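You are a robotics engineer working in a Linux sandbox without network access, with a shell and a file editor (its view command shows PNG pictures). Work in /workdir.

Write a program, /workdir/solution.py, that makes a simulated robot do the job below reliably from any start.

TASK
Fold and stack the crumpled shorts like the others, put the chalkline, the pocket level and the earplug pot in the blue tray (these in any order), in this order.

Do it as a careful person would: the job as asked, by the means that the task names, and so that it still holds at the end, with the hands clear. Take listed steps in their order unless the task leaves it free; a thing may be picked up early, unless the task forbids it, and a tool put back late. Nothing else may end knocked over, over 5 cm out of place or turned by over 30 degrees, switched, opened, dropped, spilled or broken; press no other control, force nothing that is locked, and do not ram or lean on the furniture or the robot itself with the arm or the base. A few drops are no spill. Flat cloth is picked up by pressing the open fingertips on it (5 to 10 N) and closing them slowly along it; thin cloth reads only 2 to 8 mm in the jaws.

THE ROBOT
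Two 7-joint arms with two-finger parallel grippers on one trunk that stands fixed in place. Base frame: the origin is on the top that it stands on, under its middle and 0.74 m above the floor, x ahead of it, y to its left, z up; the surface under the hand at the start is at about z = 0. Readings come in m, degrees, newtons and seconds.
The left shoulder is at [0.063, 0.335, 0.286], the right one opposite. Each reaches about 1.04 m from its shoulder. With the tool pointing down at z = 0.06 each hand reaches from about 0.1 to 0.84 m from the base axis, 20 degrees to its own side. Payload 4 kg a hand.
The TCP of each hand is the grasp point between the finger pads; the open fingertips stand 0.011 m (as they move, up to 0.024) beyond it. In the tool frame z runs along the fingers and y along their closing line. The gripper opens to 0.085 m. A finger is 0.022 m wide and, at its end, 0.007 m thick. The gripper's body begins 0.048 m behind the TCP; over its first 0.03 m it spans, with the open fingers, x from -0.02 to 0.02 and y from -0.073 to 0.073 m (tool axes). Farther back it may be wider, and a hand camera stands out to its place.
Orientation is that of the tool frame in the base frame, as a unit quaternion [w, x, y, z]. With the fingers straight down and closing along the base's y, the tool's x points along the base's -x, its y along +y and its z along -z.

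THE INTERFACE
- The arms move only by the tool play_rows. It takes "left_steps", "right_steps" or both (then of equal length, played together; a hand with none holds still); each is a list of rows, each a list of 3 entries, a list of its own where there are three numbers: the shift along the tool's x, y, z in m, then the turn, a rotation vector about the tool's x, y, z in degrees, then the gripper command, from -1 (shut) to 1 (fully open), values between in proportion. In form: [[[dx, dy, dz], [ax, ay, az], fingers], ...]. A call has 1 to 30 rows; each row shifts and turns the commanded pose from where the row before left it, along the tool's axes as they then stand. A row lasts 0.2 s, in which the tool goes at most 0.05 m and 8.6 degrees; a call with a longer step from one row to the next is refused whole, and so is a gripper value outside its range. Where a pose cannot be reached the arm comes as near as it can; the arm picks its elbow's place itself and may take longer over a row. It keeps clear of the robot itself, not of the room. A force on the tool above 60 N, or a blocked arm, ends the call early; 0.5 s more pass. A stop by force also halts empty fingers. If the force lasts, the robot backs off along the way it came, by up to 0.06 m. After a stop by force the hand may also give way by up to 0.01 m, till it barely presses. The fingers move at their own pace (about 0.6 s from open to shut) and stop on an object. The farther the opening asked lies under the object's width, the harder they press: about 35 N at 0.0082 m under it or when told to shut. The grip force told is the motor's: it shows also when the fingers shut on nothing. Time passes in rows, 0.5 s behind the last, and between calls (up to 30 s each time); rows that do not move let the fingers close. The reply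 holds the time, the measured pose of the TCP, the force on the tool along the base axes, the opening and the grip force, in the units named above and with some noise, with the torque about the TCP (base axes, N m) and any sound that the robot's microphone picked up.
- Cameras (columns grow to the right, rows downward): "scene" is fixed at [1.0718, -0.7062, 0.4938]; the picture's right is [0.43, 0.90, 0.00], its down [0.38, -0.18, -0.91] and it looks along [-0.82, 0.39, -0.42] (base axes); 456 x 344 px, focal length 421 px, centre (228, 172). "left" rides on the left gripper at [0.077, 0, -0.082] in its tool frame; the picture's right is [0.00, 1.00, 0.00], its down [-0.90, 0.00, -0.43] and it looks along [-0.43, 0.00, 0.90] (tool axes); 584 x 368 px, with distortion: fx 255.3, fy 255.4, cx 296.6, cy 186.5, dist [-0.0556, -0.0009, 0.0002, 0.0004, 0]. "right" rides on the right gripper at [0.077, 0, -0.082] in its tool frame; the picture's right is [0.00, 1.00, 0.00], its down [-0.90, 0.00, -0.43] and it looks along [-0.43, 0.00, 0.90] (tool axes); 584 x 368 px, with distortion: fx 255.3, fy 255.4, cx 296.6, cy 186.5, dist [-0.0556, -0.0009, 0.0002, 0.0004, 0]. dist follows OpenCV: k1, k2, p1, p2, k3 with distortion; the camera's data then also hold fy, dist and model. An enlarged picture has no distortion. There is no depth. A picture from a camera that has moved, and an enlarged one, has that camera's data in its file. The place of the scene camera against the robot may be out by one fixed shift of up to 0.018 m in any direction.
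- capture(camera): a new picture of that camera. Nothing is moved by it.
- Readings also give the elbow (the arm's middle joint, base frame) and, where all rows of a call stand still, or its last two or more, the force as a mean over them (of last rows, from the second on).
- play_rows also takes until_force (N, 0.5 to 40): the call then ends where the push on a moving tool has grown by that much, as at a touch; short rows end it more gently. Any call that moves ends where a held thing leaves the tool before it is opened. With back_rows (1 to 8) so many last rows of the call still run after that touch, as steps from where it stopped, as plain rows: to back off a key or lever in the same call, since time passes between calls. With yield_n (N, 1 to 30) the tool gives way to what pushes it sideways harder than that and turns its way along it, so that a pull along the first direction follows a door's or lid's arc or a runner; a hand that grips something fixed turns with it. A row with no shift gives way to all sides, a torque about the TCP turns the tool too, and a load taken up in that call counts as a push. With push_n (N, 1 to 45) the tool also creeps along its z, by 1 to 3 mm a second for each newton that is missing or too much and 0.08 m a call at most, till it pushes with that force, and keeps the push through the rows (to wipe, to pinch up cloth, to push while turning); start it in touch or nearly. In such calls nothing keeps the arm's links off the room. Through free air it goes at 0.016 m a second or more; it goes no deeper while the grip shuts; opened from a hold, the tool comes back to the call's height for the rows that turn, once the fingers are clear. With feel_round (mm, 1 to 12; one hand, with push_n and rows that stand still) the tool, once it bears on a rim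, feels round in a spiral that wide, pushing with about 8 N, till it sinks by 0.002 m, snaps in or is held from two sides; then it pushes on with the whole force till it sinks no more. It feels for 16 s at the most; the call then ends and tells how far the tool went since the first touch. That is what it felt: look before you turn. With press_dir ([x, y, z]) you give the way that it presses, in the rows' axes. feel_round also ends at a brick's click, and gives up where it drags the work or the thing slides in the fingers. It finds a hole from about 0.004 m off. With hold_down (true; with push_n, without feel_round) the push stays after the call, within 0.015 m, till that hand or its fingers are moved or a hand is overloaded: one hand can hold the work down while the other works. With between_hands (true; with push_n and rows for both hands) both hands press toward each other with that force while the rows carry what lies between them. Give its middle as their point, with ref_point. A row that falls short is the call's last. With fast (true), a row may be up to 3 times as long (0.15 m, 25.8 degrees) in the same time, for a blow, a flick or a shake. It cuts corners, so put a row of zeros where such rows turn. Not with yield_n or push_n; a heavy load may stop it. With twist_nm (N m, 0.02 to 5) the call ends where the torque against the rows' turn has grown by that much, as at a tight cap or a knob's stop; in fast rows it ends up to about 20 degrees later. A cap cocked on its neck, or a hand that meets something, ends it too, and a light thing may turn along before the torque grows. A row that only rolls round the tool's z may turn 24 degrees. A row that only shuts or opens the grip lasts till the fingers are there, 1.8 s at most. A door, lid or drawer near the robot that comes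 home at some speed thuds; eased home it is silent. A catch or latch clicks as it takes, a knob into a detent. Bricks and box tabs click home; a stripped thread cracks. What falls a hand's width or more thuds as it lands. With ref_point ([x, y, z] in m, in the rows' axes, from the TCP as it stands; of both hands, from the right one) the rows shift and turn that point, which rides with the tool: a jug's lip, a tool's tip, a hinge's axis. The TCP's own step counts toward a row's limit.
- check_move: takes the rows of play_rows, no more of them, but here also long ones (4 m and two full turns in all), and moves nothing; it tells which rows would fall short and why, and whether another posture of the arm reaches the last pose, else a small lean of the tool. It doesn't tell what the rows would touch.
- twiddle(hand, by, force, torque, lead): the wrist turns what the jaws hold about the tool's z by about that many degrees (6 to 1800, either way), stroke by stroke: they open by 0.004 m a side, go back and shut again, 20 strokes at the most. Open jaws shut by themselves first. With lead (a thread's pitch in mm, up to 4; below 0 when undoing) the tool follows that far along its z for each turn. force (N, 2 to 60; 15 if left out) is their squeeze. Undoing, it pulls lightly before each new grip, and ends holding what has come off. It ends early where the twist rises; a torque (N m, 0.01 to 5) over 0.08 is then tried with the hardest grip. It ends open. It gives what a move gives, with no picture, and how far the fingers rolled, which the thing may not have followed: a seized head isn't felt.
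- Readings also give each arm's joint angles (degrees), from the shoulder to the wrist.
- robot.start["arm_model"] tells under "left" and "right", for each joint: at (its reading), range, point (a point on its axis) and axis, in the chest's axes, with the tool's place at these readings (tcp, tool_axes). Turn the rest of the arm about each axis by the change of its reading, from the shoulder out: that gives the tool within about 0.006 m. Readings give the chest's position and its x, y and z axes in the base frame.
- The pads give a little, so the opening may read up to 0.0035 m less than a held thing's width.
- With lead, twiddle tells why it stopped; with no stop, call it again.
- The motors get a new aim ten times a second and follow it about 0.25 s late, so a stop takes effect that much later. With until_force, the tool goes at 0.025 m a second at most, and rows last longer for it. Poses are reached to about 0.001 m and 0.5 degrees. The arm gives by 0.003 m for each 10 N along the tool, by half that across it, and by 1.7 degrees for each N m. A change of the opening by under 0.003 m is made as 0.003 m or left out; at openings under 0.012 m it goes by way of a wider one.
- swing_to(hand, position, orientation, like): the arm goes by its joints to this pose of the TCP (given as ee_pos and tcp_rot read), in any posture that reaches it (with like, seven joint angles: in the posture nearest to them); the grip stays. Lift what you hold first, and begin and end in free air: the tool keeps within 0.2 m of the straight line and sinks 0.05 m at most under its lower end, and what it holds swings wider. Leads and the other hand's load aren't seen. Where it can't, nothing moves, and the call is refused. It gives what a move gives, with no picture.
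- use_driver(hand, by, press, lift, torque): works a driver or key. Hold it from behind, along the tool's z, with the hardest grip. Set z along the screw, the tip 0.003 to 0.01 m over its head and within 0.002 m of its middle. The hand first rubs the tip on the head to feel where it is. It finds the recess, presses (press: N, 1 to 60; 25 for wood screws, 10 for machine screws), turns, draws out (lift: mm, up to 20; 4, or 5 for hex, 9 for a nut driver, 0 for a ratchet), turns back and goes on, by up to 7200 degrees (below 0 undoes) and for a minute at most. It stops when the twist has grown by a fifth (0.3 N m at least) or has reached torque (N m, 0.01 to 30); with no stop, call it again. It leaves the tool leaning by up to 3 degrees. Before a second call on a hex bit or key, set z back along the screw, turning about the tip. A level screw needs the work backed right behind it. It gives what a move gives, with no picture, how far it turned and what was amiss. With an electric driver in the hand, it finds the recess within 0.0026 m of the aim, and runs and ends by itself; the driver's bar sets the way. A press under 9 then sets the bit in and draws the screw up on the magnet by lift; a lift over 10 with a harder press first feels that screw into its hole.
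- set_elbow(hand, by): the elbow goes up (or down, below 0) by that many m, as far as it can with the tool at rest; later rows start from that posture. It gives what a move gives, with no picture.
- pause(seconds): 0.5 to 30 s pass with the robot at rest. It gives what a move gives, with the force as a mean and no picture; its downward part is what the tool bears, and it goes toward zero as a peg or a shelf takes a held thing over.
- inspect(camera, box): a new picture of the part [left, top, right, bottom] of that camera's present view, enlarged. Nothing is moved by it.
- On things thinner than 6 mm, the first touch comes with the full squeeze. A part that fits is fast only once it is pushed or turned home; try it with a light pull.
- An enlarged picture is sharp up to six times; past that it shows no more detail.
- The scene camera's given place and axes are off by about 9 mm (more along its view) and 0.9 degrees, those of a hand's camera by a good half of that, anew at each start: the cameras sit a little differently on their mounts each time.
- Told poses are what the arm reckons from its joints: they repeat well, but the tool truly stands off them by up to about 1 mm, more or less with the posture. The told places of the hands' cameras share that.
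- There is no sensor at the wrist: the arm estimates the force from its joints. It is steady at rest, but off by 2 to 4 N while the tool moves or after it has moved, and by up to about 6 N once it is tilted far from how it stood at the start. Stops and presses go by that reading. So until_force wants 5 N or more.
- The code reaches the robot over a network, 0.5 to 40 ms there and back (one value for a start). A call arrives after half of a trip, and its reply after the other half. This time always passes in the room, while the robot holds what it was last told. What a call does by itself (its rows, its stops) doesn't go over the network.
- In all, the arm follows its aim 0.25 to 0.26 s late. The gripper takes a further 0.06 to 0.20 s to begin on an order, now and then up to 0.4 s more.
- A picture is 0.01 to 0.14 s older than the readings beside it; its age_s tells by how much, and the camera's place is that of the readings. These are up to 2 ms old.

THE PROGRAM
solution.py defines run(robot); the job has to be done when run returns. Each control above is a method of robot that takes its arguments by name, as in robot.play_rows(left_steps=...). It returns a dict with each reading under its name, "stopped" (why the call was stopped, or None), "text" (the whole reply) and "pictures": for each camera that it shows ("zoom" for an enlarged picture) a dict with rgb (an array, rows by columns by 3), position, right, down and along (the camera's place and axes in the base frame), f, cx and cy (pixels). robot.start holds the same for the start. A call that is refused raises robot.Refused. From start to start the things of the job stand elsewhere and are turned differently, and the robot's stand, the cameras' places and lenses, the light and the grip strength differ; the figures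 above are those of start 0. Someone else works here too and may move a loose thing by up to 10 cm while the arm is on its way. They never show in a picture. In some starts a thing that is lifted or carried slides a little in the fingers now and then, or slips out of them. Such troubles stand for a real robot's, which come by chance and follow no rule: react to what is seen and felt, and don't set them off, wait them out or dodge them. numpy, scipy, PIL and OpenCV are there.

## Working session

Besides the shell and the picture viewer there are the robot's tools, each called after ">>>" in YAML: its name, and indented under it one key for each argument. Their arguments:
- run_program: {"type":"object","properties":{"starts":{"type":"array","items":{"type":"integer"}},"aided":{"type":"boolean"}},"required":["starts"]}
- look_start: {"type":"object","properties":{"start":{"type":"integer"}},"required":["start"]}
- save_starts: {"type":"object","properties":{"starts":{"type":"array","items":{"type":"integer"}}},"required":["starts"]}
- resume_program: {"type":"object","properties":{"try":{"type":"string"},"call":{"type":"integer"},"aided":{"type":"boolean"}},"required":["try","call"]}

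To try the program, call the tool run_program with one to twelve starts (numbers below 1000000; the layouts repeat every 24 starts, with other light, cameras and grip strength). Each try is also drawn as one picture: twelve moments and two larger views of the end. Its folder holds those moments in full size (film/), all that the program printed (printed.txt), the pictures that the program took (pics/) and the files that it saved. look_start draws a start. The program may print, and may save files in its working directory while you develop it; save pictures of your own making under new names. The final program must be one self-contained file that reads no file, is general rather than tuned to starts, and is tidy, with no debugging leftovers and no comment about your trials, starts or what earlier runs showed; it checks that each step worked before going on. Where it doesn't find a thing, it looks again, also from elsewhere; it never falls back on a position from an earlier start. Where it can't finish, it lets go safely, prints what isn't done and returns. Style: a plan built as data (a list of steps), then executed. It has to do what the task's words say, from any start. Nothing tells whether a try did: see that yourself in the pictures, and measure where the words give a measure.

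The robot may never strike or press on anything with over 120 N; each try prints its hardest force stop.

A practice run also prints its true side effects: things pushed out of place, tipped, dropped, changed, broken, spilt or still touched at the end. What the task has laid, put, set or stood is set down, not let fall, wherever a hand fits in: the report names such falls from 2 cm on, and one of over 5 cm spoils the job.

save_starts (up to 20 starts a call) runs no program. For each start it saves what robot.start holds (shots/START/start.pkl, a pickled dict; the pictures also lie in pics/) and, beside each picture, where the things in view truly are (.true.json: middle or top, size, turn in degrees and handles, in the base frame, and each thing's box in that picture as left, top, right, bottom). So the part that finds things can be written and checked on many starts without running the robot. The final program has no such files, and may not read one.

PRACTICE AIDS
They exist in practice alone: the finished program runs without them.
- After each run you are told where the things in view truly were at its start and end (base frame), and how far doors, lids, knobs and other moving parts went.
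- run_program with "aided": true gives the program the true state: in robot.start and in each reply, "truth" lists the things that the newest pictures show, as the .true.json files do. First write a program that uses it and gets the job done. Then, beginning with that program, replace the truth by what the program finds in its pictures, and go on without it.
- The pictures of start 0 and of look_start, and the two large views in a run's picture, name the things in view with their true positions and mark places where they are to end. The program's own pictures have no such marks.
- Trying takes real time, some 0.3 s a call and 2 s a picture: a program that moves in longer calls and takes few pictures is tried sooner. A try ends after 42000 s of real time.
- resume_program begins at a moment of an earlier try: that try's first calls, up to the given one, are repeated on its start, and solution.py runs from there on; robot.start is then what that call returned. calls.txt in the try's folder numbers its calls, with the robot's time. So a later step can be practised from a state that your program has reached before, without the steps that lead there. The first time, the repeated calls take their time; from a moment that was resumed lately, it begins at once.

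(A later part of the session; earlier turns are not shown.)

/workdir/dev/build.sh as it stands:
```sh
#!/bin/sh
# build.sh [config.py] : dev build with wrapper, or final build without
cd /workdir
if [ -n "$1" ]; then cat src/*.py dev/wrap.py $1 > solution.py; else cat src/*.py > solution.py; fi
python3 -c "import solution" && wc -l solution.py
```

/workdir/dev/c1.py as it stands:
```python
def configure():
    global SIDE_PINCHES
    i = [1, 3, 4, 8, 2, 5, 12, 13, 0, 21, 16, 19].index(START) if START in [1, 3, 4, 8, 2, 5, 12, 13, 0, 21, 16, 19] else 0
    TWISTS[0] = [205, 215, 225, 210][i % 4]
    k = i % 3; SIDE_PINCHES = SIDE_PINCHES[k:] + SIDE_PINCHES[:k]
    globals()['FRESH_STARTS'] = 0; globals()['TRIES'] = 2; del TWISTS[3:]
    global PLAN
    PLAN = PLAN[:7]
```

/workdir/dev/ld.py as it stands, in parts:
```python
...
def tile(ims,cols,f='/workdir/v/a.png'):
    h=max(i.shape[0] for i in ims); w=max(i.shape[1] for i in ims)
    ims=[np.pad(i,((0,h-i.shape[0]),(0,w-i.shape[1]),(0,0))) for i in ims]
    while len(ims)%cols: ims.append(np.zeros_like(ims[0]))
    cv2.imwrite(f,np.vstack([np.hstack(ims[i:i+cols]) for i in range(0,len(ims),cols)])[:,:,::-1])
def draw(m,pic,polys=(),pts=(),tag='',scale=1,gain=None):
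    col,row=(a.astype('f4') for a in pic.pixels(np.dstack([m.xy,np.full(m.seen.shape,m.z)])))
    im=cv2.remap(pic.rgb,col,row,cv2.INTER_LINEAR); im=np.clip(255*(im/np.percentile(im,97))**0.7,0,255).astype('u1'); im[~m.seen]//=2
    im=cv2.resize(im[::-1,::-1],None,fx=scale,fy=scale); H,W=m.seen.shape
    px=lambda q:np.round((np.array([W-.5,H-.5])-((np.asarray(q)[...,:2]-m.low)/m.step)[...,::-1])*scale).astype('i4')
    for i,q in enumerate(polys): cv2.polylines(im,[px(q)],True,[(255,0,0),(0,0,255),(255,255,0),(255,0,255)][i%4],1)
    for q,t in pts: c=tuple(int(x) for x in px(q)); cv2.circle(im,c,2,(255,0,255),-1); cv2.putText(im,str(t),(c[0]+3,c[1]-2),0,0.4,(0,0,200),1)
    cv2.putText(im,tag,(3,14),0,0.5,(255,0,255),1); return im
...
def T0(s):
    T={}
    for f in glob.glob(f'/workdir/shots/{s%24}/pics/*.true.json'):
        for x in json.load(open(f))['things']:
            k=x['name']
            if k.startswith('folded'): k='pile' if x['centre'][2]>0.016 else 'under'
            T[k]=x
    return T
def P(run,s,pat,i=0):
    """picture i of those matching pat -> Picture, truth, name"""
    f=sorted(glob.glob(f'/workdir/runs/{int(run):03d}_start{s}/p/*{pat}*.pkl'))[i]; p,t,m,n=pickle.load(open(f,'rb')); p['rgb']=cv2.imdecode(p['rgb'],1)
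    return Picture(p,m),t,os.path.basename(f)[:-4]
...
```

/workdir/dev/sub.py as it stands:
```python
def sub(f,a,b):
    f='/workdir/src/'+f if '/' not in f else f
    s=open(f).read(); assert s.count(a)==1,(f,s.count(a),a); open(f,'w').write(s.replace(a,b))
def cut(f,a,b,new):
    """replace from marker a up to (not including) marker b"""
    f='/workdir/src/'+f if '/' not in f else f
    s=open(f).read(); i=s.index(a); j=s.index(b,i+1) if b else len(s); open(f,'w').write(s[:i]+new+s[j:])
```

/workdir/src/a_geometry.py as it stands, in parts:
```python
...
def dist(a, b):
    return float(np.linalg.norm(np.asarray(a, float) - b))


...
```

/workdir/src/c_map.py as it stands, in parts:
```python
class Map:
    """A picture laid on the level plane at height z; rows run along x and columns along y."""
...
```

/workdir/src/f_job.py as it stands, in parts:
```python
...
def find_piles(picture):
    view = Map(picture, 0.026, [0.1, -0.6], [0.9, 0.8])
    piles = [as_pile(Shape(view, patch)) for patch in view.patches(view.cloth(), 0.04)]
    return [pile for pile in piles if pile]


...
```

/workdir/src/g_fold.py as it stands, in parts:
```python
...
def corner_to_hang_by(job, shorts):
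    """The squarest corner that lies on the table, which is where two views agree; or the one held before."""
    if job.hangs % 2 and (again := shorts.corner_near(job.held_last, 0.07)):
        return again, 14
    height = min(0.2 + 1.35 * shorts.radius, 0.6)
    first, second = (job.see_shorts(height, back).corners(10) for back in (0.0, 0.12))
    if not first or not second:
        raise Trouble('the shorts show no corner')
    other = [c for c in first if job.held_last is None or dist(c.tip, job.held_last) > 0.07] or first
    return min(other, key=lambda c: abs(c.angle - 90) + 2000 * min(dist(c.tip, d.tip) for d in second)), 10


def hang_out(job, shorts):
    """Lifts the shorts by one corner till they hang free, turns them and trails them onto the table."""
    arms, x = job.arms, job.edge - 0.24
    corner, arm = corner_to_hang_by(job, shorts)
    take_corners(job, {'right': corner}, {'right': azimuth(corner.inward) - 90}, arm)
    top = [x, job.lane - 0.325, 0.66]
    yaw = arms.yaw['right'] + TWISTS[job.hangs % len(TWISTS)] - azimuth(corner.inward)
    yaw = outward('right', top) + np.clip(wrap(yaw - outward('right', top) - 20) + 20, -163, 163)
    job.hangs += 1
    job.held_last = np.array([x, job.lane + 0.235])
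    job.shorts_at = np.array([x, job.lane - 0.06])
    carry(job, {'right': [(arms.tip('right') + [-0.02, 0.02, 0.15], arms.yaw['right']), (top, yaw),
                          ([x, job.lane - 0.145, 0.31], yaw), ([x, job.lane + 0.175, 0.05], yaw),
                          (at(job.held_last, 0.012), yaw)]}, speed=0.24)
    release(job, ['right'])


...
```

View /workdir/v/a.png

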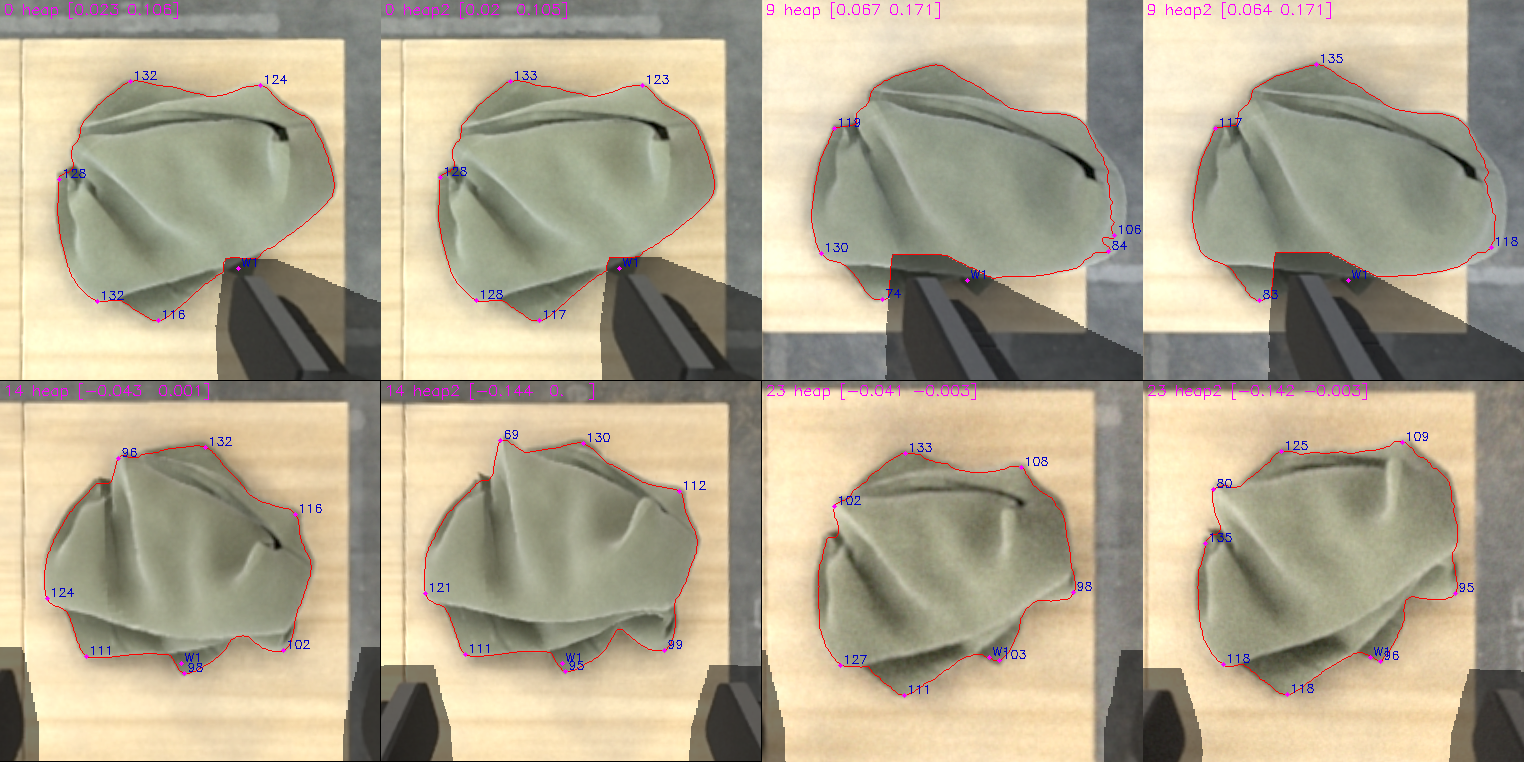

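```bash
cd /workdir; cat > /tmp/e.py <<'E'
exec(open('/workdir/dev/sub.py').read())
cut('g_fold.py',"    other = [c for c in first if job.held_last","\n\ndef hang_out","""    pairs = [(c, min(second, key=lambda d: dist(c.tip, d.tip))) for c in first]
    pairs = [p for p in pairs if job.held_last is None or dist(p[0].tip, job.held_last) > 0.07] or pairs
    return min(pairs, key=lambda p: abs((p[0].angle + p[1].angle) / 2 - 90) + 2000 * dist(p[0].tip, p[1].tip))[0], 10
""")
E
python3 /tmp/e.py; dev/build.sh dev/c1.py; python3 dev/mock2.py 14 | tail -5 | cut -c1-200
```

```text
1224 solution.py
 51.4 half -5.7 [ 0.492 -0.19 ] [0.522 0.066] area 0.112
 55.3 took [('l', [0.52, 0.043, 0.011], -6, 0.005, 30), ('r', [0.494, -0.17, 0.009], -96, 0.005, 30)] [(0.06, -96, 6), (0.05, -6, 0)]
 59.2 carried [('l', [0.392, 0.383, 0.342], 0, 0.005, 30), ('r', [0.392, 0.168, 0.342], -90, 0.005, 30)] [[15.4, 22.4, -23.6], [-43.8, 38.9, -86.3]]
 62.5 carried [('l', [0.657, 0.384, 0.048], 0, 0.005, 30), ('r', [0.657, 0.169, 0.048], -90, 0.005, 30)] [[15.4, 22.4, -23.6], [-43.8, 38.9, -86.3]]
```

>>> run_program:
  starts: [1,3,4,8,2,5,12,13,0,21,16,19]
  aided: true

```text
start 1: the program ran to its end; ended at 288 s after 112 calls; force stops 0; side effects: none; picture: runs/013_start1/film.png
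truly, at the start (base frame, m): green work shorts middle [0.576, -0.66, 0.033], its own corners (two of the hem, then the upper outer ends) [[0.624, -0.681, 0.001], [0.649, -0.566, 0.001], [0.548, -0.525, 0.003], [0.484, -0.663, 0.003]], the middle of its top edge [0.58, -0.58, 0.001], 18% lying open; chalkline middle [0.164, 0.099, 0.023], turned 167.0 degrees; blue tray top [0.269, 0.237, 0.013], turned 1.0 degrees; pocket level middle [0.277, 0.002, 0.019], turned 71.0 degrees; earplug pot middle [0.201, -0.002, 0.029], turned -107.0 degrees; folded green shorts middle [0.544, 0.194, 0.024], turned 91.0 degrees; folded green shorts middle [0.563, 0.208, 0.008], turned 89.0 degrees
truly, at the end (base frame, m): green work shorts middle [0.556, 0.154, 0.043], its own corners (two of the hem, then the upper outer ends) [[0.512, 0.199, 0.034], [0.537, 0.289, 0.039], [0.407, 0.191, 0.062], [0.385, 0.184, 0.036]], the middle of its top edge [0.407, 0.029, 0.052], 29% lying open; chalkline middle [0.164, 0.099, 0.023], turned 167.0 degrees; blue tray top [0.269, 0.237, 0.013], turned 1.0 degrees; pocket level middle [0.277, 0.002, 0.019], turned 71.0 degrees; earplug pot middle [0.201, -0.002, 0.029], turned -107.0 degrees; folded green shorts middle [0.544, 0.194, 0.024], turned 91.0 degrees; folded green shorts middle [0.563, 0.208, 0.008], turned 89.0 degrees; blue tray middle [0.269, 0.237, 0.029], turned 1.0 degrees; pocket job board middle [0.27, 0.152, 0.005], turned 1.0 degrees

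start 3: the program ran to its end; ended at 254 s after 103 calls; force stops 0; side effects: none; picture: runs/013_start3/film.png
truly, at the start (base frame, m): green work shorts middle [0.568, -0.73, 0.033], its own corners (two of the hem, then the upper outer ends) [[0.62, -0.727, 0.001], [0.589, -0.613, 0.001], [0.481, -0.624, 0.003], [0.487, -0.775, 0.003]], the middle of its top edge [0.534, -0.658, 0.001], 18% lying open; chalkline middle [0.169, 0.01, 0.023], turned 25.0 degrees; blue tray top [0.272, 0.138, 0.013], turned -1.0 degrees; pocket level middle [0.216, -0.11, 0.019], turned 117.0 degrees; earplug pot middle [0.336, -0.033, 0.029], turned -1.0 degrees; folded green shorts middle [0.544, 0.1, 0.024], turned 90.0 degrees; folded green shorts middle [0.564, 0.114, 0.008], turned 87.0 degrees; pocket job board middle [0.27, 0.053, 0.005], turned -1.0 degrees; blue tray middle [0.272, 0.138, 0.029], turned -1.0 degrees
truly, at the end (base frame, m): green work shorts middle [0.561, 0.069, 0.044], its own corners (two of the hem, then the upper outer ends) [[0.517, 0.142, 0.036], [0.524, 0.195, 0.038], [0.421, 0.112, 0.052], [0.396, 0.109, 0.045]], the middle of its top edge [0.415, -0.049, 0.057], 28% lying open; chalkline middle [0.169, 0.01, 0.023], turned 25.0 degrees; blue tray top [0.272, 0.138, 0.013], turned -1.0 degrees; pocket level middle [0.216, -0.11, 0.019], turned 117.0 degrees; earplug pot middle [0.336, -0.033, 0.029], turned -1.0 degrees; folded green shorts middle [0.544, 0.1, 0.024], turned 90.0 degrees; folded green shorts middle [0.564, 0.114, 0.008], turned 87.0 degrees; blue tray middle [0.272, 0.138, 0.029], turned -1.0 degrees; pocket job board middle [0.27, 0.053, 0.005], turned -1.0 degrees

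start 4: the program ran to its end; ended at 127 s after 49 calls; force stops 0; side effects: none; picture: runs/013_start4/film.png
truly, at the start (base frame, m): green work shorts middle [0.566, -0.799, 0.033], its own corners (two of the hem, then the upper outer ends) [[0.618, -0.787, 0.001], [0.568, -0.68, 0.001], [0.463, -0.708, 0.003], [0.495, -0.857, 0.003]], the middle of its top edge [0.521, -0.733, 0.001], 18% lying open; chalkline middle [0.232, -0.094, 0.023], turned 8.0 degrees; blue tray top [0.272, 0.042, 0.013], turned 2.0 degrees; pocket level middle [0.254, -0.212, 0.019], turned -82.0 degrees; earplug pot middle [0.318, -0.1, 0.029], turned 151.0 degrees; folded green shorts middle [0.544, -0.006, 0.024], turned 91.0 degrees; folded green shorts middle [0.563, 0.008, 0.008], turned 89.0 degrees; pocket job board middle [0.274, -0.043, 0.005], turned 2.0 degrees; blue tray middle [0.272, 0.042, 0.029], turned 2.0 degrees
truly, at the end (base frame, m): green work shorts middle [0.475, -0.523, 0.012], its own corners (two of the hem, then the upper outer ends) [[0.488, -0.594, 0.003], [0.437, -0.865, 0.016], [0.671, -0.522, 0.033], [0.5, -0.234, 0.011]], the middle of its top edge [0.606, -0.384, 0.002], 53% lying open; chalkline middle [0.232, -0.094, 0.023], turned 8.0 degrees; blue tray top [0.272, 0.042, 0.013], turned 2.0 degrees; pocket level middle [0.254, -0.212, 0.019], turned -82.0 degrees; earplug pot middle [0.318, -0.1, 0.029], turned 151.0 degrees
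Stopped: the waistband does not lie free. Not done: spread the shorts; lay waist corner on waist corner; lay hem on hem; fold the shorts across, onto the pile; see that they lie like the others.

start 8: the program ran to its end; ended at 252 s after 103 calls; force stops 0; side effects: none; picture: runs/013_start8/film.png
truly, at the start (base frame, m): green work shorts middle [0.561, -0.752, 0.033], its own corners (two of the hem, then the upper outer ends) [[0.61, -0.773, 0.001], [0.633, -0.657, 0.001], [0.531, -0.618, 0.003], [0.469, -0.757, 0.003]], the middle of its top edge [0.563, -0.672, 0.001], 18% lying open; chalkline middle [0.184, -0.01, 0.023], turned -29.0 degrees; blue tray top [0.224, 0.144, 0.013], turned 10.0 degrees; pocket level middle [0.289, -0.098, 0.019], turned 137.0 degrees; earplug pot middle [0.32, -0.011, 0.029], turned 10.0 degrees; folded green shorts middle [0.54, 0.101, 0.024], turned 90.0 degrees; folded green shorts middle [0.559, 0.115, 0.008], turned 88.0 degrees; pocket job board middle [0.239, 0.061, 0.005], turned 10.0 degrees
truly, at the end (base frame, m): green work shorts middle [0.561, 0.072, 0.044], its own corners (two of the hem, then the upper outer ends) [[0.513, 0.196, 0.035], [0.548, 0.222, 0.036], [0.413, 0.095, 0.06], [0.391, 0.092, 0.048]], the middle of its top edge [0.427, -0.066, 0.053], 29% lying open; chalkline middle [0.184, -0.01, 0.023], turned -29.0 degrees; blue tray top [0.224, 0.144, 0.013], turned 10.0 degrees; pocket level middle [0.289, -0.098, 0.019], turned 137.0 degrees; earplug pot middle [0.32, -0.011, 0.029], turned 10.0 degrees; folded green shorts middle [0.54, 0.101, 0.024], turned 90.0 degrees; folded green shorts middle [0.559, 0.115, 0.008], turned 88.0 degrees; pocket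 job board middle [0.239, 0.061, 0.005], turned 10.0 degrees; blue tray middle [0.224, 0.144, 0.029], turned 10.0 degrees

start 2: the program ran to its end; ended at 247 s after 101 calls; force stops 0; side effects: none; picture: runs/013_start2/film.png
truly, at the start (base frame, m): green work shorts middle [0.557, -0.561, 0.033], its own corners (two of the hem, then the upper outer ends) [[0.609, -0.552, 0.001], [0.564, -0.442, 0.001], [0.458, -0.466, 0.003], [0.482, -0.615, 0.003]], the middle of its top edge [0.515, -0.493, 0.001], 18% lying open; chalkline middle [0.211, 0.199, 0.023], turned 2.0 degrees; blue tray top [0.265, 0.331, 0.013], turned -4.0 degrees; pocket level middle [0.254, 0.082, 0.019], turned 32.0 degrees; earplug pot middle [0.163, 0.108, 0.029], turned 93.0 degrees; folded green shorts middle [0.544, 0.294, 0.024], turned 91.0 degrees; folded green shorts middle [0.563, 0.308, 0.008], turned 89.0 degrees; pocket job board middle [0.259, 0.246, 0.005], turned -4.0 degrees; blue tray middle [0.265, 0.331, 0.029], turned -4.0 degrees
truly, at the end (base frame, m): green work shorts middle [0.557, 0.266, 0.045], its own corners (two of the hem, then the upper outer ends) [[0.499, 0.359, 0.034], [0.53, 0.414, 0.034], [0.425, 0.283, 0.07], [0.408, 0.293, 0.041]], the middle of its top edge [0.421, 0.13, 0.05], 28% lying open; chalkline middle [0.211, 0.199, 0.023], turned 2.0 degrees; blue tray top [0.265, 0.331, 0.013], turned -4.0 degrees; pocket level middle [0.254, 0.082, 0.019], turned 32.0 degrees; earplug pot middle [0.163, 0.108, 0.029], turned 93.0 degrees; folded green shorts middle [0.544, 0.294, 0.024], turned 91.0 degrees; folded green shorts middle [0.563, 0.308, 0.008], turned 89.0 degrees; blue tray middle [0.265, 0.331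, 0.029], turned -4.0 degrees; pocket job board middle [0.259, 0.246, 0.005], turned -4.0 degrees

start 5: the program ran to its end; ended at 242 s after 101 calls; force stops 0; side effects: none; picture: runs/013_start5/film.png
truly, at the start (base frame, m): green work shorts middle [0.576, -0.529, 0.033], its own corners (two of the hem, then the upper outer ends) [[0.629, -0.53, 0.001], [0.606, -0.414, 0.001], [0.497, -0.417, 0.003], [0.492, -0.568, 0.003]], the middle of its top edge [0.548, -0.454, 0.001], 18% lying open; chalkline middle [0.236, 0.243, 0.023], turned -22.0 degrees; blue tray top [0.269, 0.374, 0.013], turned -5.0 degrees; pocket level middle [0.177, 0.138, 0.019], turned -171.0 degrees; earplug pot middle [0.323, 0.199, 0.029], turned -5.0 degrees; pocket job board middle [0.262, 0.289, 0.005], turned -5.0 degrees; folded green shorts middle [0.544, 0.294, 0.024], turned 91.0 degrees
truly, at the end (base frame, m): green work shorts middle [0.529, 0.191, 0.04], its own corners (two of the hem, then the upper outer ends) [[0.491, 0.049, 0.002], [0.506, 0.413, 0.041], [0.421, 0.313, 0.042], [0.396, 0.059, 0.009]], the middle of its top edge [0.421, 0.186, 0.068], 37% lying open; chalkline middle [0.236, 0.243, 0.023], turned -22.0 degrees; blue tray top [0.269, 0.374, 0.013], turned -5.0 degrees; pocket level middle [0.177, 0.138, 0.019], turned -171.0 degrees; earplug pot middle [0.323, 0.199, 0.029], turned -5.0 degrees; folded green shorts middle [0.544, 0.294, 0.024], turned 91.0 degrees; folded green shorts middle [0.563, 0.308, 0.008], turned 89.0 degrees; pocket job board middle [0.262, 0.289, 0.005], turned -5.0 degrees; blue tray middle [0.269, 0.374, 0.029], turned -5.0 degrees

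start 12: the program ran to its end; ended at 247 s after 101 calls; force stops 0; side effects: none; picture: runs/013_start12/film.png
truly, at the start (base frame, m): green work shorts middle [0.519, -0.532, 0.033], its own corners (two of the hem, then the upper outer ends) [[0.569, -0.547, 0.001], [0.577, -0.429, 0.001], [0.471, -0.403, 0.003], [0.428, -0.548, 0.003]], the middle of its top edge [0.511, -0.453, 0.001], 18% lying open; chalkline middle [0.163, 0.228, 0.023], turned -96.0 degrees; blue tray top [0.245, 0.376, 0.013], turned 1.0 degrees; pocket level middle [0.237, 0.145, 0.019], turned 103.0 degrees; earplug pot middle [0.317, 0.207, 0.029], turned 1.0 degrees; folded green shorts middle [0.531, 0.21, 0.024], turned 91.0 degrees; folded green shorts middle [0.55, 0.225, 0.008], turned 89.0 degrees; pocket job board middle [0.247, 0.291, 0.005], turned 1.0 degrees; blue tray middle [0.245, 0.376, 0.029], turned 1.0 degrees
truly, at the end (base frame, m): green work shorts middle [0.505, 0.105, 0.038], its own corners (two of the hem, then the upper outer ends) [[0.442, -0.028, 0.007], [0.524, 0.35, 0.035], [0.388, 0.222, 0.046], [0.408, -0.023, 0.006]], the middle of its top edge [0.374, 0.075, 0.033], 38% lying open; chalkline middle [0.163, 0.228, 0.023], turned -96.0 degrees; blue tray top [0.245, 0.376, 0.013], turned 1.0 degrees; pocket level middle [0.237, 0.145, 0.019], turned 103.0 degrees; earplug pot middle [0.317, 0.207, 0.029], turned 1.0 degrees; folded green shorts middle [0.531, 0.21, 0.024], turned 91.0 degrees; folded green shorts middle [0.55, 0.225, 0.008], turned 89.0 degrees; pocket job board middle [0.247, 0.291, 0.005], turned 1.0 degrees

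start 13: the program ran to its end; ended at 251 s after 101 calls; force stops 0; side effects: none; picture: runs/013_start13/film.png
truly, at the start (base frame, m): green work shorts middle [0.559, -0.54, 0.033], its own corners (two of the hem, then the upper outer ends) [[0.612, -0.546, 0.001], [0.599, -0.428, 0.001], [0.49, -0.422, 0.003], [0.473, -0.572, 0.003]], the middle of its top edge [0.538, -0.464, 0.001], 18% lying open; chalkline middle [0.305, 0.106, 0.023], turned 63.0 degrees; blue tray top [0.28, 0.345, 0.013], turned 0.0 degrees; pocket level middle [0.162, 0.129, 0.018], turned -153.0 degrees; earplug pot middle [0.331, 0.233, 0.029], turned 4.0 degrees; pocket job board middle [0.28, 0.26, 0.005], turned 0.0 degrees; blue tray middle [0.28, 0.345, 0.029], turned 0.0 degrees; folded green shorts middle [0.544, 0.294, 0.024], turned 91.0 degrees; folded green shorts middle [0.563, 0.308, 0.008], turned 89.0 degrees
truly, at the end (base frame, m): green work shorts middle [0.555, 0.253, 0.045], its own corners (two of the hem, then the upper outer ends) [[0.501, 0.334, 0.036], [0.523, 0.395, 0.037], [0.418, 0.287, 0.058], [0.394, 0.279, 0.049]], the middle of its top edge [0.429, 0.125, 0.054], 28% lying open; chalkline middle [0.305, 0.106, 0.023], turned 63.0 degrees; blue tray top [0.28, 0.345, 0.013], turned 0.0 degrees; pocket level middle [0.162, 0.129, 0.018], turned -153.0 degrees; earplug pot middle [0.331, 0.233, 0.029], turned 4.0 degrees; folded green shorts middle [0.544, 0.294, 0.024], turned 91.0 degrees; folded green shorts middle [0.563, 0.308, 0.008], turned 89.0 degrees; pocket job board middle [0.28, 0.26, 0.005], turned 0.0 degrees; blue tray middle [0.28, 0.345, 0.029], turned 0.0 degrees

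start 0: the program ran to its end; ended at 264 s after 111 calls; force stops 0; side effects: none; picture: runs/013_start0/film.png
truly, at the start (base frame, m): green work shorts middle [0.526, -0.709, 0.033], its own corners (two of the hem, then the upper outer ends) [[0.578, -0.705, 0.001], [0.543, -0.591, 0.001], [0.435, -0.606, 0.003], [0.447, -0.757, 0.003]], the middle of its top edge [0.49, -0.638, 0.001], 18% lying open; chalkline middle [0.224, -0.023, 0.023], turned -97.0 degrees; blue tray top [0.23, 0.195, 0.013], turned 0.0 degrees; pocket level middle [0.129, -0.033, 0.019], turned 173.0 degrees; earplug pot middle [0.106, 0.038, 0.025], turned 72.0 degrees; folded green shorts middle [0.494, 0.143, 0.024], turned 91.0 degrees; folded green shorts middle [0.513, 0.158, 0.008], turned 89.0 degrees; pocket job board middle [0.23, 0.11, 0.005], turned 0.0 degrees
truly, at the end (base frame, m): green work shorts middle [0.431, -0.38, 0.011], its own corners (two of the hem, then the upper outer ends) [[0.526, -0.469, 0.002], [0.323, -0.691, 0.002], [0.61, -0.372, 0.028], [0.449, -0.102, 0.03]], the middle of its top edge [0.548, -0.256, 0.006], 50% lying open; chalkline middle [0.224, -0.023, 0.023], turned -97.0 degrees; blue tray top [0.23, 0.195, 0.013], turned 0.0 degrees; pocket level middle [0.129, -0.033, 0.019], turned 173.0 degrees; earplug pot middle [0.106, 0.038, 0.025], turned 72.0 degrees; folded green shorts middle [0.494, 0.143, 0.024], turned 91.0 degrees; folded green shorts middle [0.513, 0.158, 0.008], turned 89.0 degrees; pocket job board middle [0.23, 0.11, 0.005], turned 0.0 degrees; blue tray middle [0.23, 0.195, 0.029], turned 0.0 degrees
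Stopped: the waistband does not come free. Not done: free the waistband of the crumpled shorts; spread the shorts; lay waist corner on waist corner; lay hem on hem; fold the shorts across, onto the pile; see that they lie like the others.

start 21: the program ran to its end; ended at 256 s after 101 calls; force stops 0; side effects: none; picture: runs/013_start21/film.png
truly, at the start (base frame, m): green work shorts middle [0.397, -0.747, 0.033], its own corners (two of the hem, then the upper outer ends) [[0.449, -0.749, 0.001], [0.429, -0.632, 0.001], [0.32, -0.632, 0.003], [0.312, -0.784, 0.003]], the middle of its top edge [0.37, -0.671, 0.001], 18% lying open; chalkline middle [0.136, 0.01, 0.023], turned 6.0 degrees; blue tray top [0.18, 0.145, 0.013], turned 0.0 degrees; pocket level middle [0.211, -0.118, 0.018], turned -74.0 degrees; earplug pot middle [0.216, -0.015, 0.029], turned 172.0 degrees; folded green shorts middle [0.444, 0.093, 0.024], turned 91.0 degrees; folded green shorts middle [0.463, 0.108, 0.008], turned 89.0 degrees
truly, at the end (base frame, m): green work shorts middle [0.469, 0.066, 0.045], its own corners (two of the hem, then the upper outer ends) [[0.463, 0.159, 0.037], [0.49, 0.196, 0.036], [0.318, 0.103, 0.059], [0.291, 0.114, 0.04]], the middle of its top edge [0.308, -0.053, 0.051], 28% lying open; chalkline middle [0.136, 0.01, 0.023], turned 6.0 degrees; blue tray top [0.18, 0.145, 0.013], turned 0.0 degrees; pocket level middle [0.211, -0.118, 0.018], turned -74.0 degrees; earplug pot middle [0.216, -0.015, 0.029], turned 172.0 degrees; folded green shorts middle [0.444, 0.093, 0.024], turned 91.0 degrees; folded green shorts middle [0.463, 0.108, 0.008], turned 89.0 degrees; blue tray middle [0.18, 0.145, 0.029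], turned 0.0 degrees; pocket job board middle [0.18, 0.06, 0.005], turned 0.0 degrees

start 16: the program ran to its end; ended at 246 s after 101 calls; force stops 0; side effects: none; picture: runs/013_start16/film.png
truly, at the start (base frame, m): green work shorts middle [0.495, -0.501, 0.033], its own corners (two of the hem, then the upper outer ends) [[0.546, -0.513, 0.001], [0.548, -0.395, 0.001], [0.441, -0.375, 0.003], [0.405, -0.522, 0.003]], the middle of its top edge [0.483, -0.422, 0.001], 18% lying open; chalkline middle [0.225, 0.225, 0.023], turned 10.0 degrees; blue tray top [0.26, 0.363, 0.013], turned 4.0 degrees; pocket level middle [0.211, 0.135, 0.019], turned -116.0 degrees; earplug pot middle [0.315, 0.071, 0.02], turned -177.0 degrees; folded green shorts middle [0.544, 0.294, 0.024], turned 91.0 degrees; folded green shorts middle [0.563, 0.308, 0.008], turned 89.0 degrees; pocket job board middle [0.266, 0.278, 0.005], turned 4.0 degrees; blue tray middle [0.26, 0.363, 0.029], turned 4.0 degrees
truly, at the end (base frame, m): green work shorts middle [0.549, 0.265, 0.047], its own corners (two of the hem, then the upper outer ends) [[0.507, 0.343, 0.038], [0.508, 0.395, 0.037], [0.422, 0.315, 0.065], [0.391, 0.309, 0.043]], the middle of its top edge [0.4, 0.164, 0.056], 28% lying open; chalkline middle [0.225, 0.225, 0.023], turned 10.0 degrees; blue tray top [0.26, 0.363, 0.013], turned 4.0 degrees; pocket level middle [0.211, 0.135, 0.019], turned -116.0 degrees; earplug pot middle [0.315, 0.071, 0.02], turned -177.0 degrees; folded green shorts middle [0.544, 0.294, 0.024], turned 91.0 degrees; folded green shorts middle [0.563, 0.308, 0.008], turned 89.0 degrees; pocket job board middle [0.266, 0.278, 0.005], turned 4.0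 degrees; blue tray middle [0.26, 0.363, 0.029], turned 4.0 degrees

start 19: the program ran to its end; ended at 252 s after 101 calls; force stops 0; side effects: none; picture: runs/013_start19/film.png
truly, at the start (base frame, m): green work shorts middle [0.508, -0.572, 0.033], its own corners (two of the hem, then the upper outer ends) [[0.558, -0.588, 0.001], [0.57, -0.47, 0.001], [0.465, -0.442, 0.003], [0.417, -0.585, 0.003]], the middle of its top edge [0.503, -0.493, 0.001], 18% lying open; chalkline middle [0.228, 0.105, 0.023], turned 8.0 degrees; blue tray top [0.268, 0.241, 0.013], turned 2.0 degrees; pocket level middle [0.153, 0.019, 0.017], turned 136.0 degrees; earplug pot middle [0.295, 0.016, 0.029], turned 2.0 degrees; folded green shorts middle [0.544, 0.194, 0.024], turned 91.0 degrees; folded green shorts middle [0.563, 0.208, 0.008], turned 89.0 degrees
truly, at the end (base frame, m): green work shorts middle [0.562, 0.166, 0.045], its own corners (two of the hem, then the upper outer ends) [[0.509, 0.265, 0.035], [0.543, 0.307, 0.034], [0.425, 0.205, 0.068], [0.402, 0.188, 0.048]], the middle of its top edge [0.427, 0.051, 0.057], 27% lying open; chalkline middle [0.228, 0.105, 0.023], turned 8.0 degrees; blue tray top [0.268, 0.241, 0.013], turned 2.0 degrees; pocket level middle [0.152, 0.019, 0.017], turned 136.0 degrees; earplug pot middle [0.295, 0.016, 0.029], turned 2.0 degrees; folded green shorts middle [0.544, 0.194, 0.024], turned 91.0 degrees; folded green shorts middle [0.563, 0.208, 0.008], turned 89.0 degrees; pocket job board middle [0.271, 0.156, 0.005], turned 2.0 degrees; blue tray middle [0.268, 0.241, 0.029], turned 2.0 degrees
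```

```bash
cd /workdir; cat > /tmp/t.py <<'E'
exec(open('/workdir/dev/ld.py').read())
ims=[]
for s in [1, 3, 8, 2, 5, 12, 13, 21, 16, 19]:
    p,t,n=P(13,s,'check_stack',-1); T=T0(s); c=np.array(T['pile']['centre'][:2])
    m=Map(p,0.04,c-[0.22,0.26],c+[0.22,0.22],0.0014)
    q,_,_=P(13,s,'see_pile',-1); pl=find_piles(q)[0]
    x=[x for x in t if 'own_corners' in x][0]
    ims.append(draw(m,p,[pl.outline],[(np.array(k),'GHBA'[i]) for i,k in enumerate(x['own_corners'])],str(s)))
tile(ims,5)
E
python3 /tmp/t.py; for s in 1 3 4 8 2 5 12 13 0 21 16 19; do echo "--$s"; grep -E "took|span|!!|half|STOP|REFUSED|reach|end, real" runs/013_start$s/log.txt | sed 's/np.float64//g' | cut -c1-170; done > /tmp/o.txt; wc /tmp/o.txt; grep -E "^--|half|!!|span|real" /tmp/o.txt | cut -c1-80 | tr '\n' ' ' | sed 's/--/\n/g'
```

```text
  97 1044 6510 /tmp/o.txt

1 153.9 span 0.366 212.2 half -3.4 [ 0.479 -0.274] [ 0.499 -0.042] area 0.104 244.4 half -0.7 [ 0.5   -0.272] [ 0.505 -0.052] area 0.100 287.5 end, real 2311 s 
3 147.8 span 0.361 209.5 half -3.1 [ 0.474 -0.37 ] [ 0.488 -0.13 ] area 0.108 254.2 end, real 2070 s 
4 125.9 !! Unfolded the waistband does not lie free 126.8 !! Unfolded the waistband does not lie free 126.8 end, real 636 s 
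8 151.6 span 0.350 210.7 half -5.8 [ 0.474 -0.378] [ 0.5  -0.14] area 0.107 252.3 end, real 2035 s 
2 142.8 span 0.352 199.3 half -5.1 [ 0.473 -0.171] [0.501 0.064] area 0.104 246.7 end, real 2123 s 
5 140.8 span 0.364 199.7 half -1.7 [ 0.49  -0.165] [0.504 0.101] area 0.118 241.7 end, real 1983 s 
12 147.2 span 0.365 208.8 half -2.6 [ 0.481 -0.25 ] [0.499 0.006] area 0.111 247.2 end, real 2065 s 
13 148.5 span 0.365 205.8 half -3.0 [ 0.472 -0.178] [0.489 0.06 ] area 0.105 250.7 end, real 2131 s 
0 171.7 !! Trouble the waistband does not come free 264.0 !! Trouble the waistband does not come free 264.0 end, real 2208 s 
21 153.5 span 0.352 215.4 half -5.1 [ 0.384 -0.381] [ 0.404 -0.154] area 0.101 256.4 end, real 2119 s 
16 142.7 span 0.355 200.3 half -3.9 [ 0.472 -0.176] [0.488 0.051] area 0.105 246.2 end, real 2090 s 
19 154.6 span 0.363 211.6 half -2.4 [ 0.475 -0.271] [ 0.492 -0.042] area 0.102 252.0 end, real 2080 s 
```

View /workdir/v/a.png

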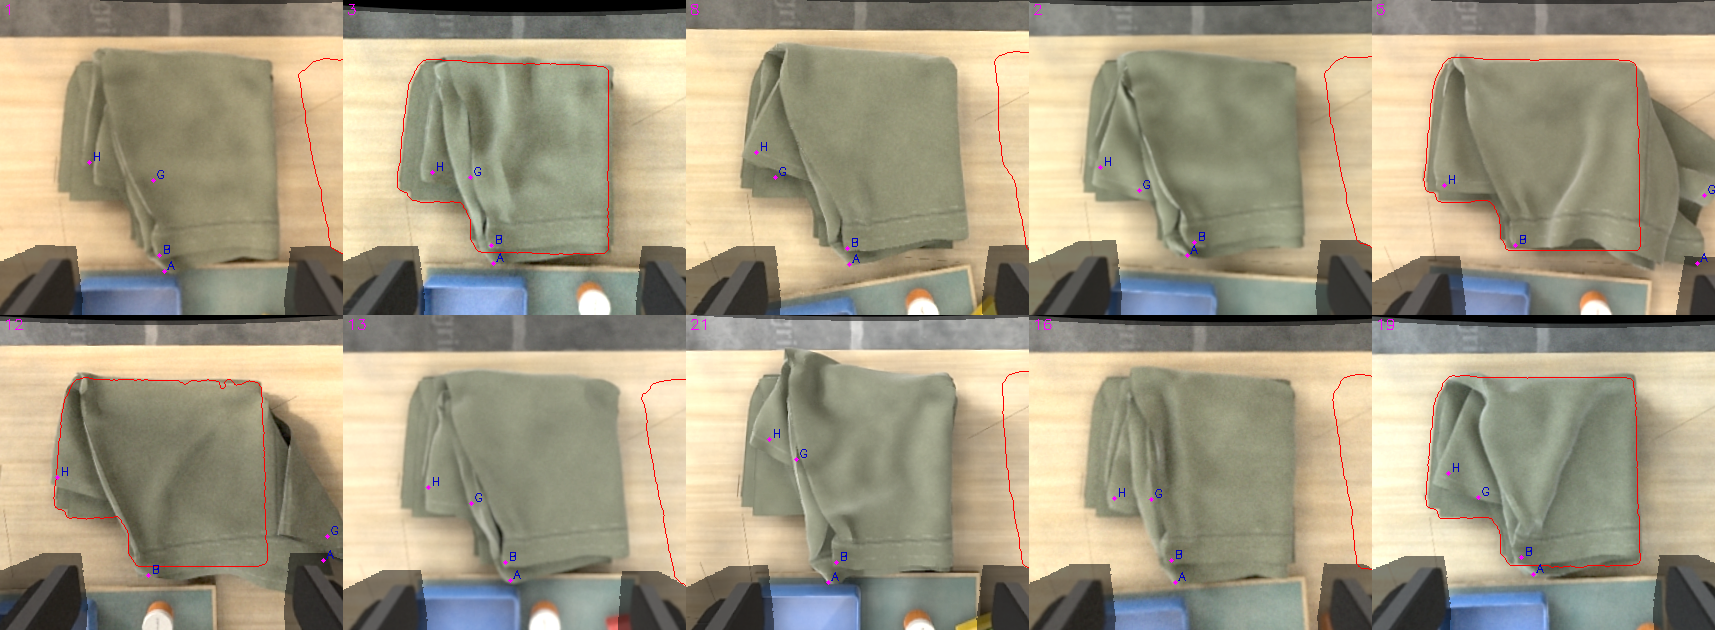

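```bash
cd /workdir; cat > /tmp/t.py <<'E'
exec(open('/workdir/dev/ld.py').read())
ims=[]
S=[1, 3, 8, 2, 5, 12, 13, 21, 16, 19]
for pat in ('join_hems-see_shorts','stack-see_shorts'):
  for s in S:
    p,t,n=P(13,s,pat,0); x=[x for x in t if 'own_corners' in x][0]; A=np.array(x['own_corners'][3][:2])
    m=Map(p,0.005,A-[0.04,0.42],A+[0.52,0.16],0.0017)
    ims.append(draw(m,p,[],[(np.array(k),'GHBA'[i]) for i,k in enumerate(x['own_corners'])],str(s)))
tile(ims,5)
for s in S:
    p,t,n=P(13,s,'check_stack',-1); x=[x for x in t if 'own_corners' in x][0]; T=T0(s)
    print(s,x['size'],np.array(x['centre'])-T['pile']['centre'],x.get('yaw_deg'),x['top_z'])
print(T['pile'],x)
E
python3 /tmp/t.py; grep -E "^--|took" /tmp/o.txt | cut -c1-150 | grep -E "^--|\[\(0.0[567]" | sed 's/took//'
```

```text
--1
230.0  [('l', [0.497, -0.07, 0.01], -3, 0.0037, 34.8), ('r', [0.481, -0.251, 0.007], -93, 0.0065, 10.3)] [(0.06, -93, 6), (0.05, -3, 0)]
258.9  [('l', [0.504, -0.08, 0.01], -91, 0.0093, 33.7), ('r', [0.502, -0.252, 0.006], -91, 0.004, 35.1)] [(0.07, -1, 0), (0.05, -1, 0)]
--3
224.7  [('l', [0.488, -0.159, 0.009], -93, 0.0105, 24.5), ('r', [0.478, -0.35, 0.008], -93, 0.0084, 27.6)] [(0.07, -3, 0), (0.05, -3, 0)]
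--4
--8
229.1  [('l', [0.498, -0.165, 0.008], -6, 0.0079, 28.9), ('r', [0.478, -0.357, 0.006], -96, 0.006, 13.7)] [(0.06, -96, 6), (0.05, -6, 0)]
--2
216.9  [('l', [0.5, 0.035, 0.007], -95, 0.0072, 23.3), ('r', [0.476, -0.151, 0.004], -95, 0.0029, 5.8)] [(0.07, -5, 0), (0.05, -5, 0)]
--5
218.9  [('l', [0.506, 0.066, 0.004], 43, 0.005, 6.1), ('r', [0.491, -0.145, 0.006], -92, 0.0072, 11.6)] [(0.07, -47, 4), (0.05, -2, 0)]
--12
223.1  [('l', [0.498, -0.018, 0.004], -3, 0.0101, 41.4), ('r', [0.484, -0.23, 0.007], -93, 0.0097, 44.0)] [(0.06, -93, 6), (0.05, -3, 0)]
--13
220.4  [('l', [0.489, 0.029, 0.008], -93, 0.0075, 22.0), ('r', [0.474, -0.158, 0.006], -93, 0.0083, 19.1)] [(0.07, -3, 0), (0.05, -3, 0)]
--0
--21
230.6  [('l', [0.401, -0.183, 0.006], -5, 0.0108, 42.2), ('r', [0.386, -0.36, 0.007], -95, 0.0058, 32.0)] [(0.06, -95, 6), (0.05, -5, 0)]
--16
218.0  [('l', [0.488, 0.022, 0.009], -94, 0.0095, 22.0), ('r', [0.474, -0.156, 0.006], -94, 0.0043, 4.3)] [(0.07, -4, 0), (0.05, -4, 0)]
--19
228.0  [('l', [0.492, -0.075, 0.007], 43, 0.0079, 15.8), ('r', [0.477, -0.251, 0.006], -92, 0.0096, 22.9)] [(0.07, -47, 4), (0.05, -2, 0)]Traceback (most recent call last):
  File "/tmp/t.py", line 12, in <module>
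    print(s,x['size'],np.array(x['centre'])-T['pile']['centre'],x.get('yaw_deg'),x['top_z'])
            ~^^^^^^^^
KeyError: 'size'
```

View /workdir/v/a.png

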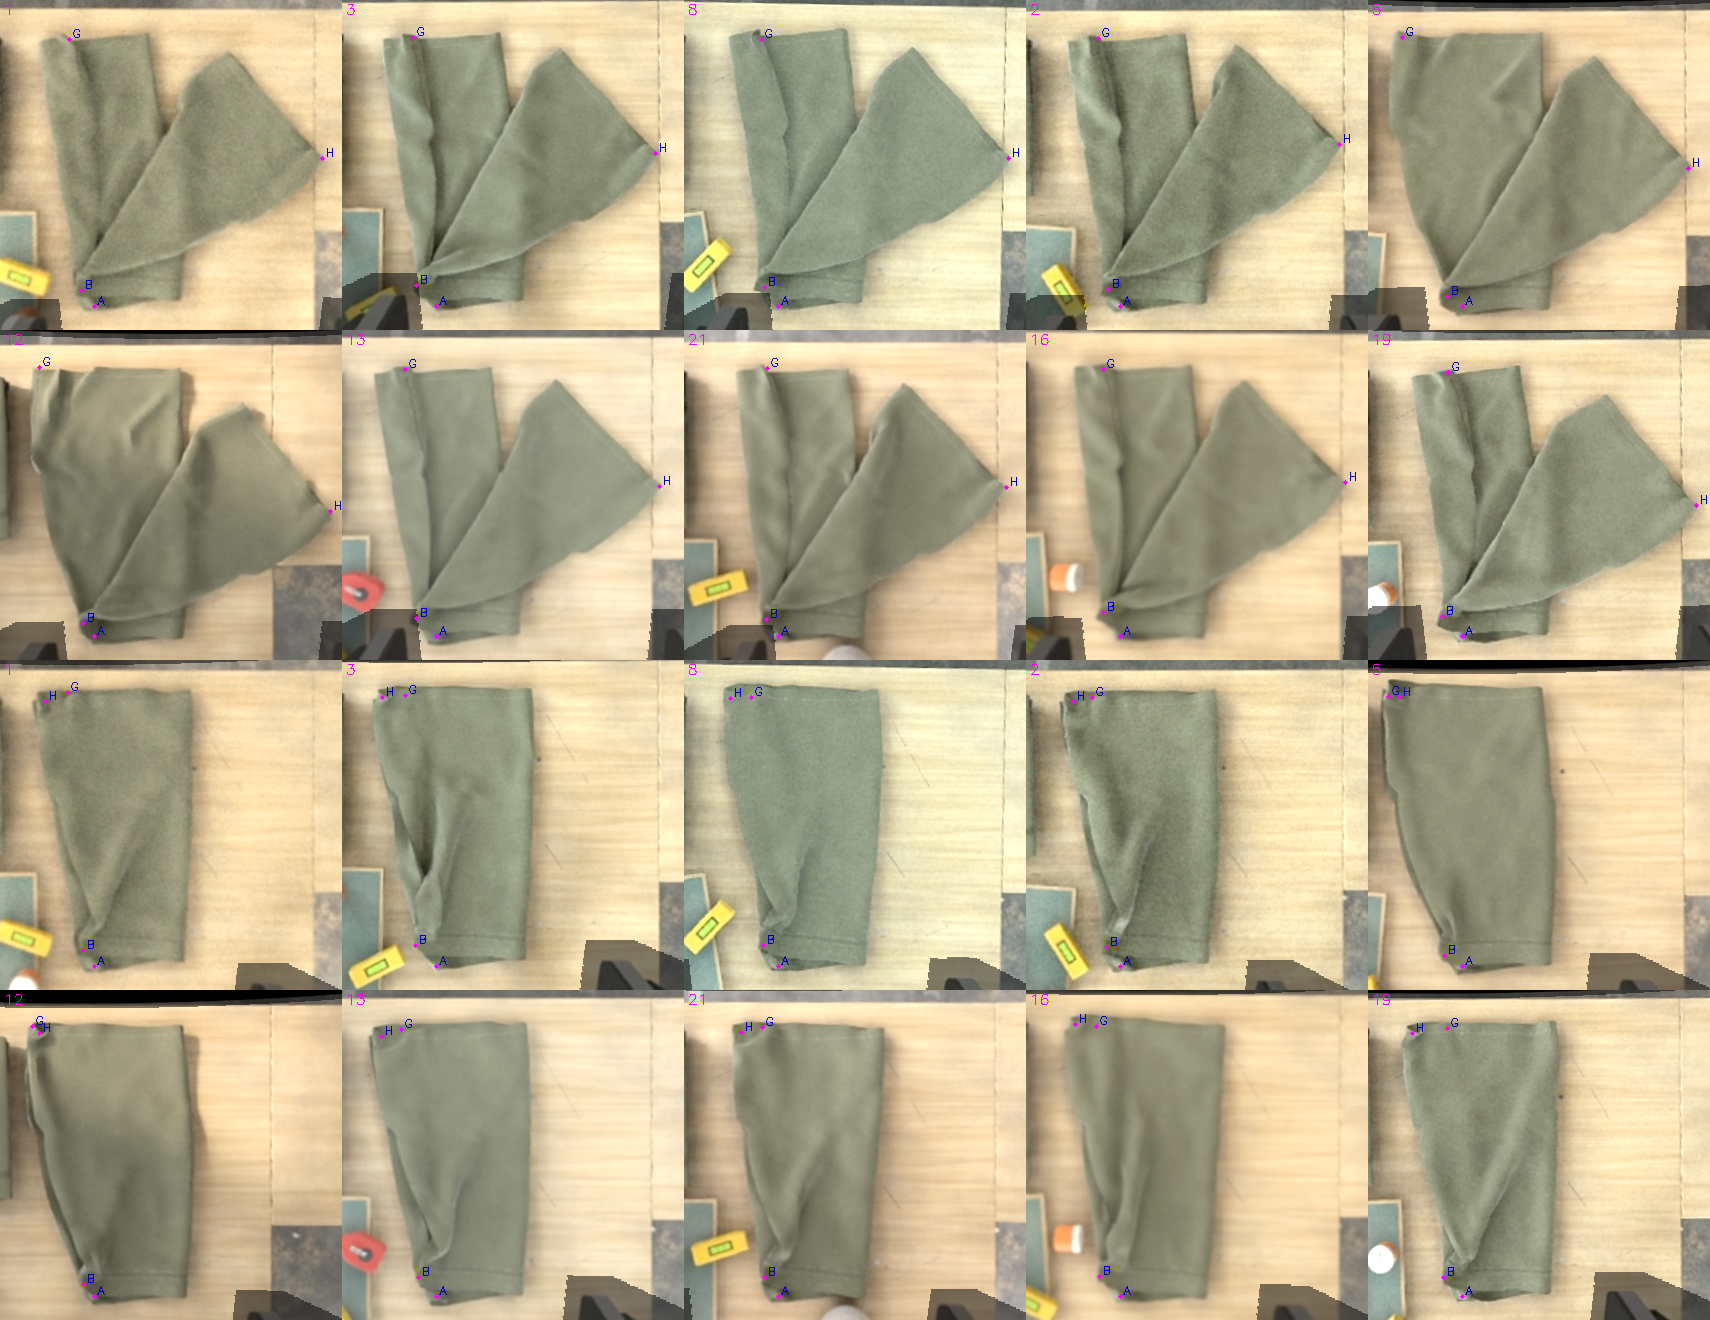

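```bash
cd /workdir; cat > /tmp/t.py <<'E'
exec(open('/workdir/dev/ld.py').read())
S=[1, 3, 8, 2, 5, 12, 13, 21, 16, 19]
for s in S:
    p,t,n=P(13,s,'check_stack',-1); x=[x for x in t if 'own_corners' in x][0]; T=T0(s); c=np.array(x['corners'])[:,:2]-T['pile']['centre'][:2]
    print(s,c.ravel(),round(dist(c[0],c[1]),3),round(dist(c[1],c[2]),3),x['top_z'])
print(T['pile'],T['under'],x)
E
python3 /tmp/t.py
```

```text
1 [-0.151  0.009 -0.134 -0.169  0.133 -0.16   0.14   0.087] 0.179 0.267 0.076
3 [-0.138  0.021 -0.129 -0.155  0.125 -0.151  0.135  0.087] 0.176 0.254 0.074
8 [-0.143  0.005 -0.113 -0.171  0.13  -0.145  0.137  0.102] 0.179 0.244 0.083
2 [-0.134  0.019 -0.123 -0.164  0.12  -0.154  0.132  0.093] 0.183 0.243 0.075
5 [-0.157 -0.238 -0.002 -0.311  0.133  0.107 -0.044  0.123] 0.171 0.439 0.086
12 [-0.169 -0.223  0.074 -0.181  0.138  0.111 -0.014  0.151] 0.247 0.299 0.083
13 [-0.149 -0.007 -0.113 -0.179  0.117 -0.163  0.126  0.094] 0.176 0.231 0.086
21 [-0.136 -0.146  0.127 -0.154  0.163  0.079 -0.145  0.038] 0.263 0.236 0.086
16 [-0.144 -0.143  0.115 -0.147  0.128  0.087 -0.151  0.019] 0.259 0.234 0.084
19 [-0.138  0.013 -0.119 -0.157  0.129 -0.149  0.126  0.111] 0.171 0.248 0.08
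{'name': 'folded green shorts', 'centre': [0.544, 0.194, 0.024], 'size': [0.317, 0.278, 0.016], 'yaw': 91.0, 'tilt': 0, 'foot_top_z': [0.016, 0.032], 'box': [331, 79, 503, 226]} {'name': 'folded green shorts', 'centre': [0.563, 0.208, 0.008], 'size': [0.317, 0.278, 0.016], 'yaw': 89.0, 'tilt': 0, 'foot_top_z': [-0.003, 0.018], 'box': [330, 79, 455, 219]} {'name': 'green work shorts', 'centre': [0.562, 0.166, 0.045], 'corners': [[0.406, 0.207, 0.036], [0.425, 0.037, 0.045], [0.673, 0.045, 0.049], [0.67, 0.305, 0.048]], 'top_z': 0.08, 'own_corners': [[0.509, 0.265, 0.035], [0.543, 0.307, 0.034], [0.425, 0.205, 0.068], [0.402, 0.188, 0.048]], 'lies_open': 0.27, 'neck': [0.427, 0.051, 0.057]}
```

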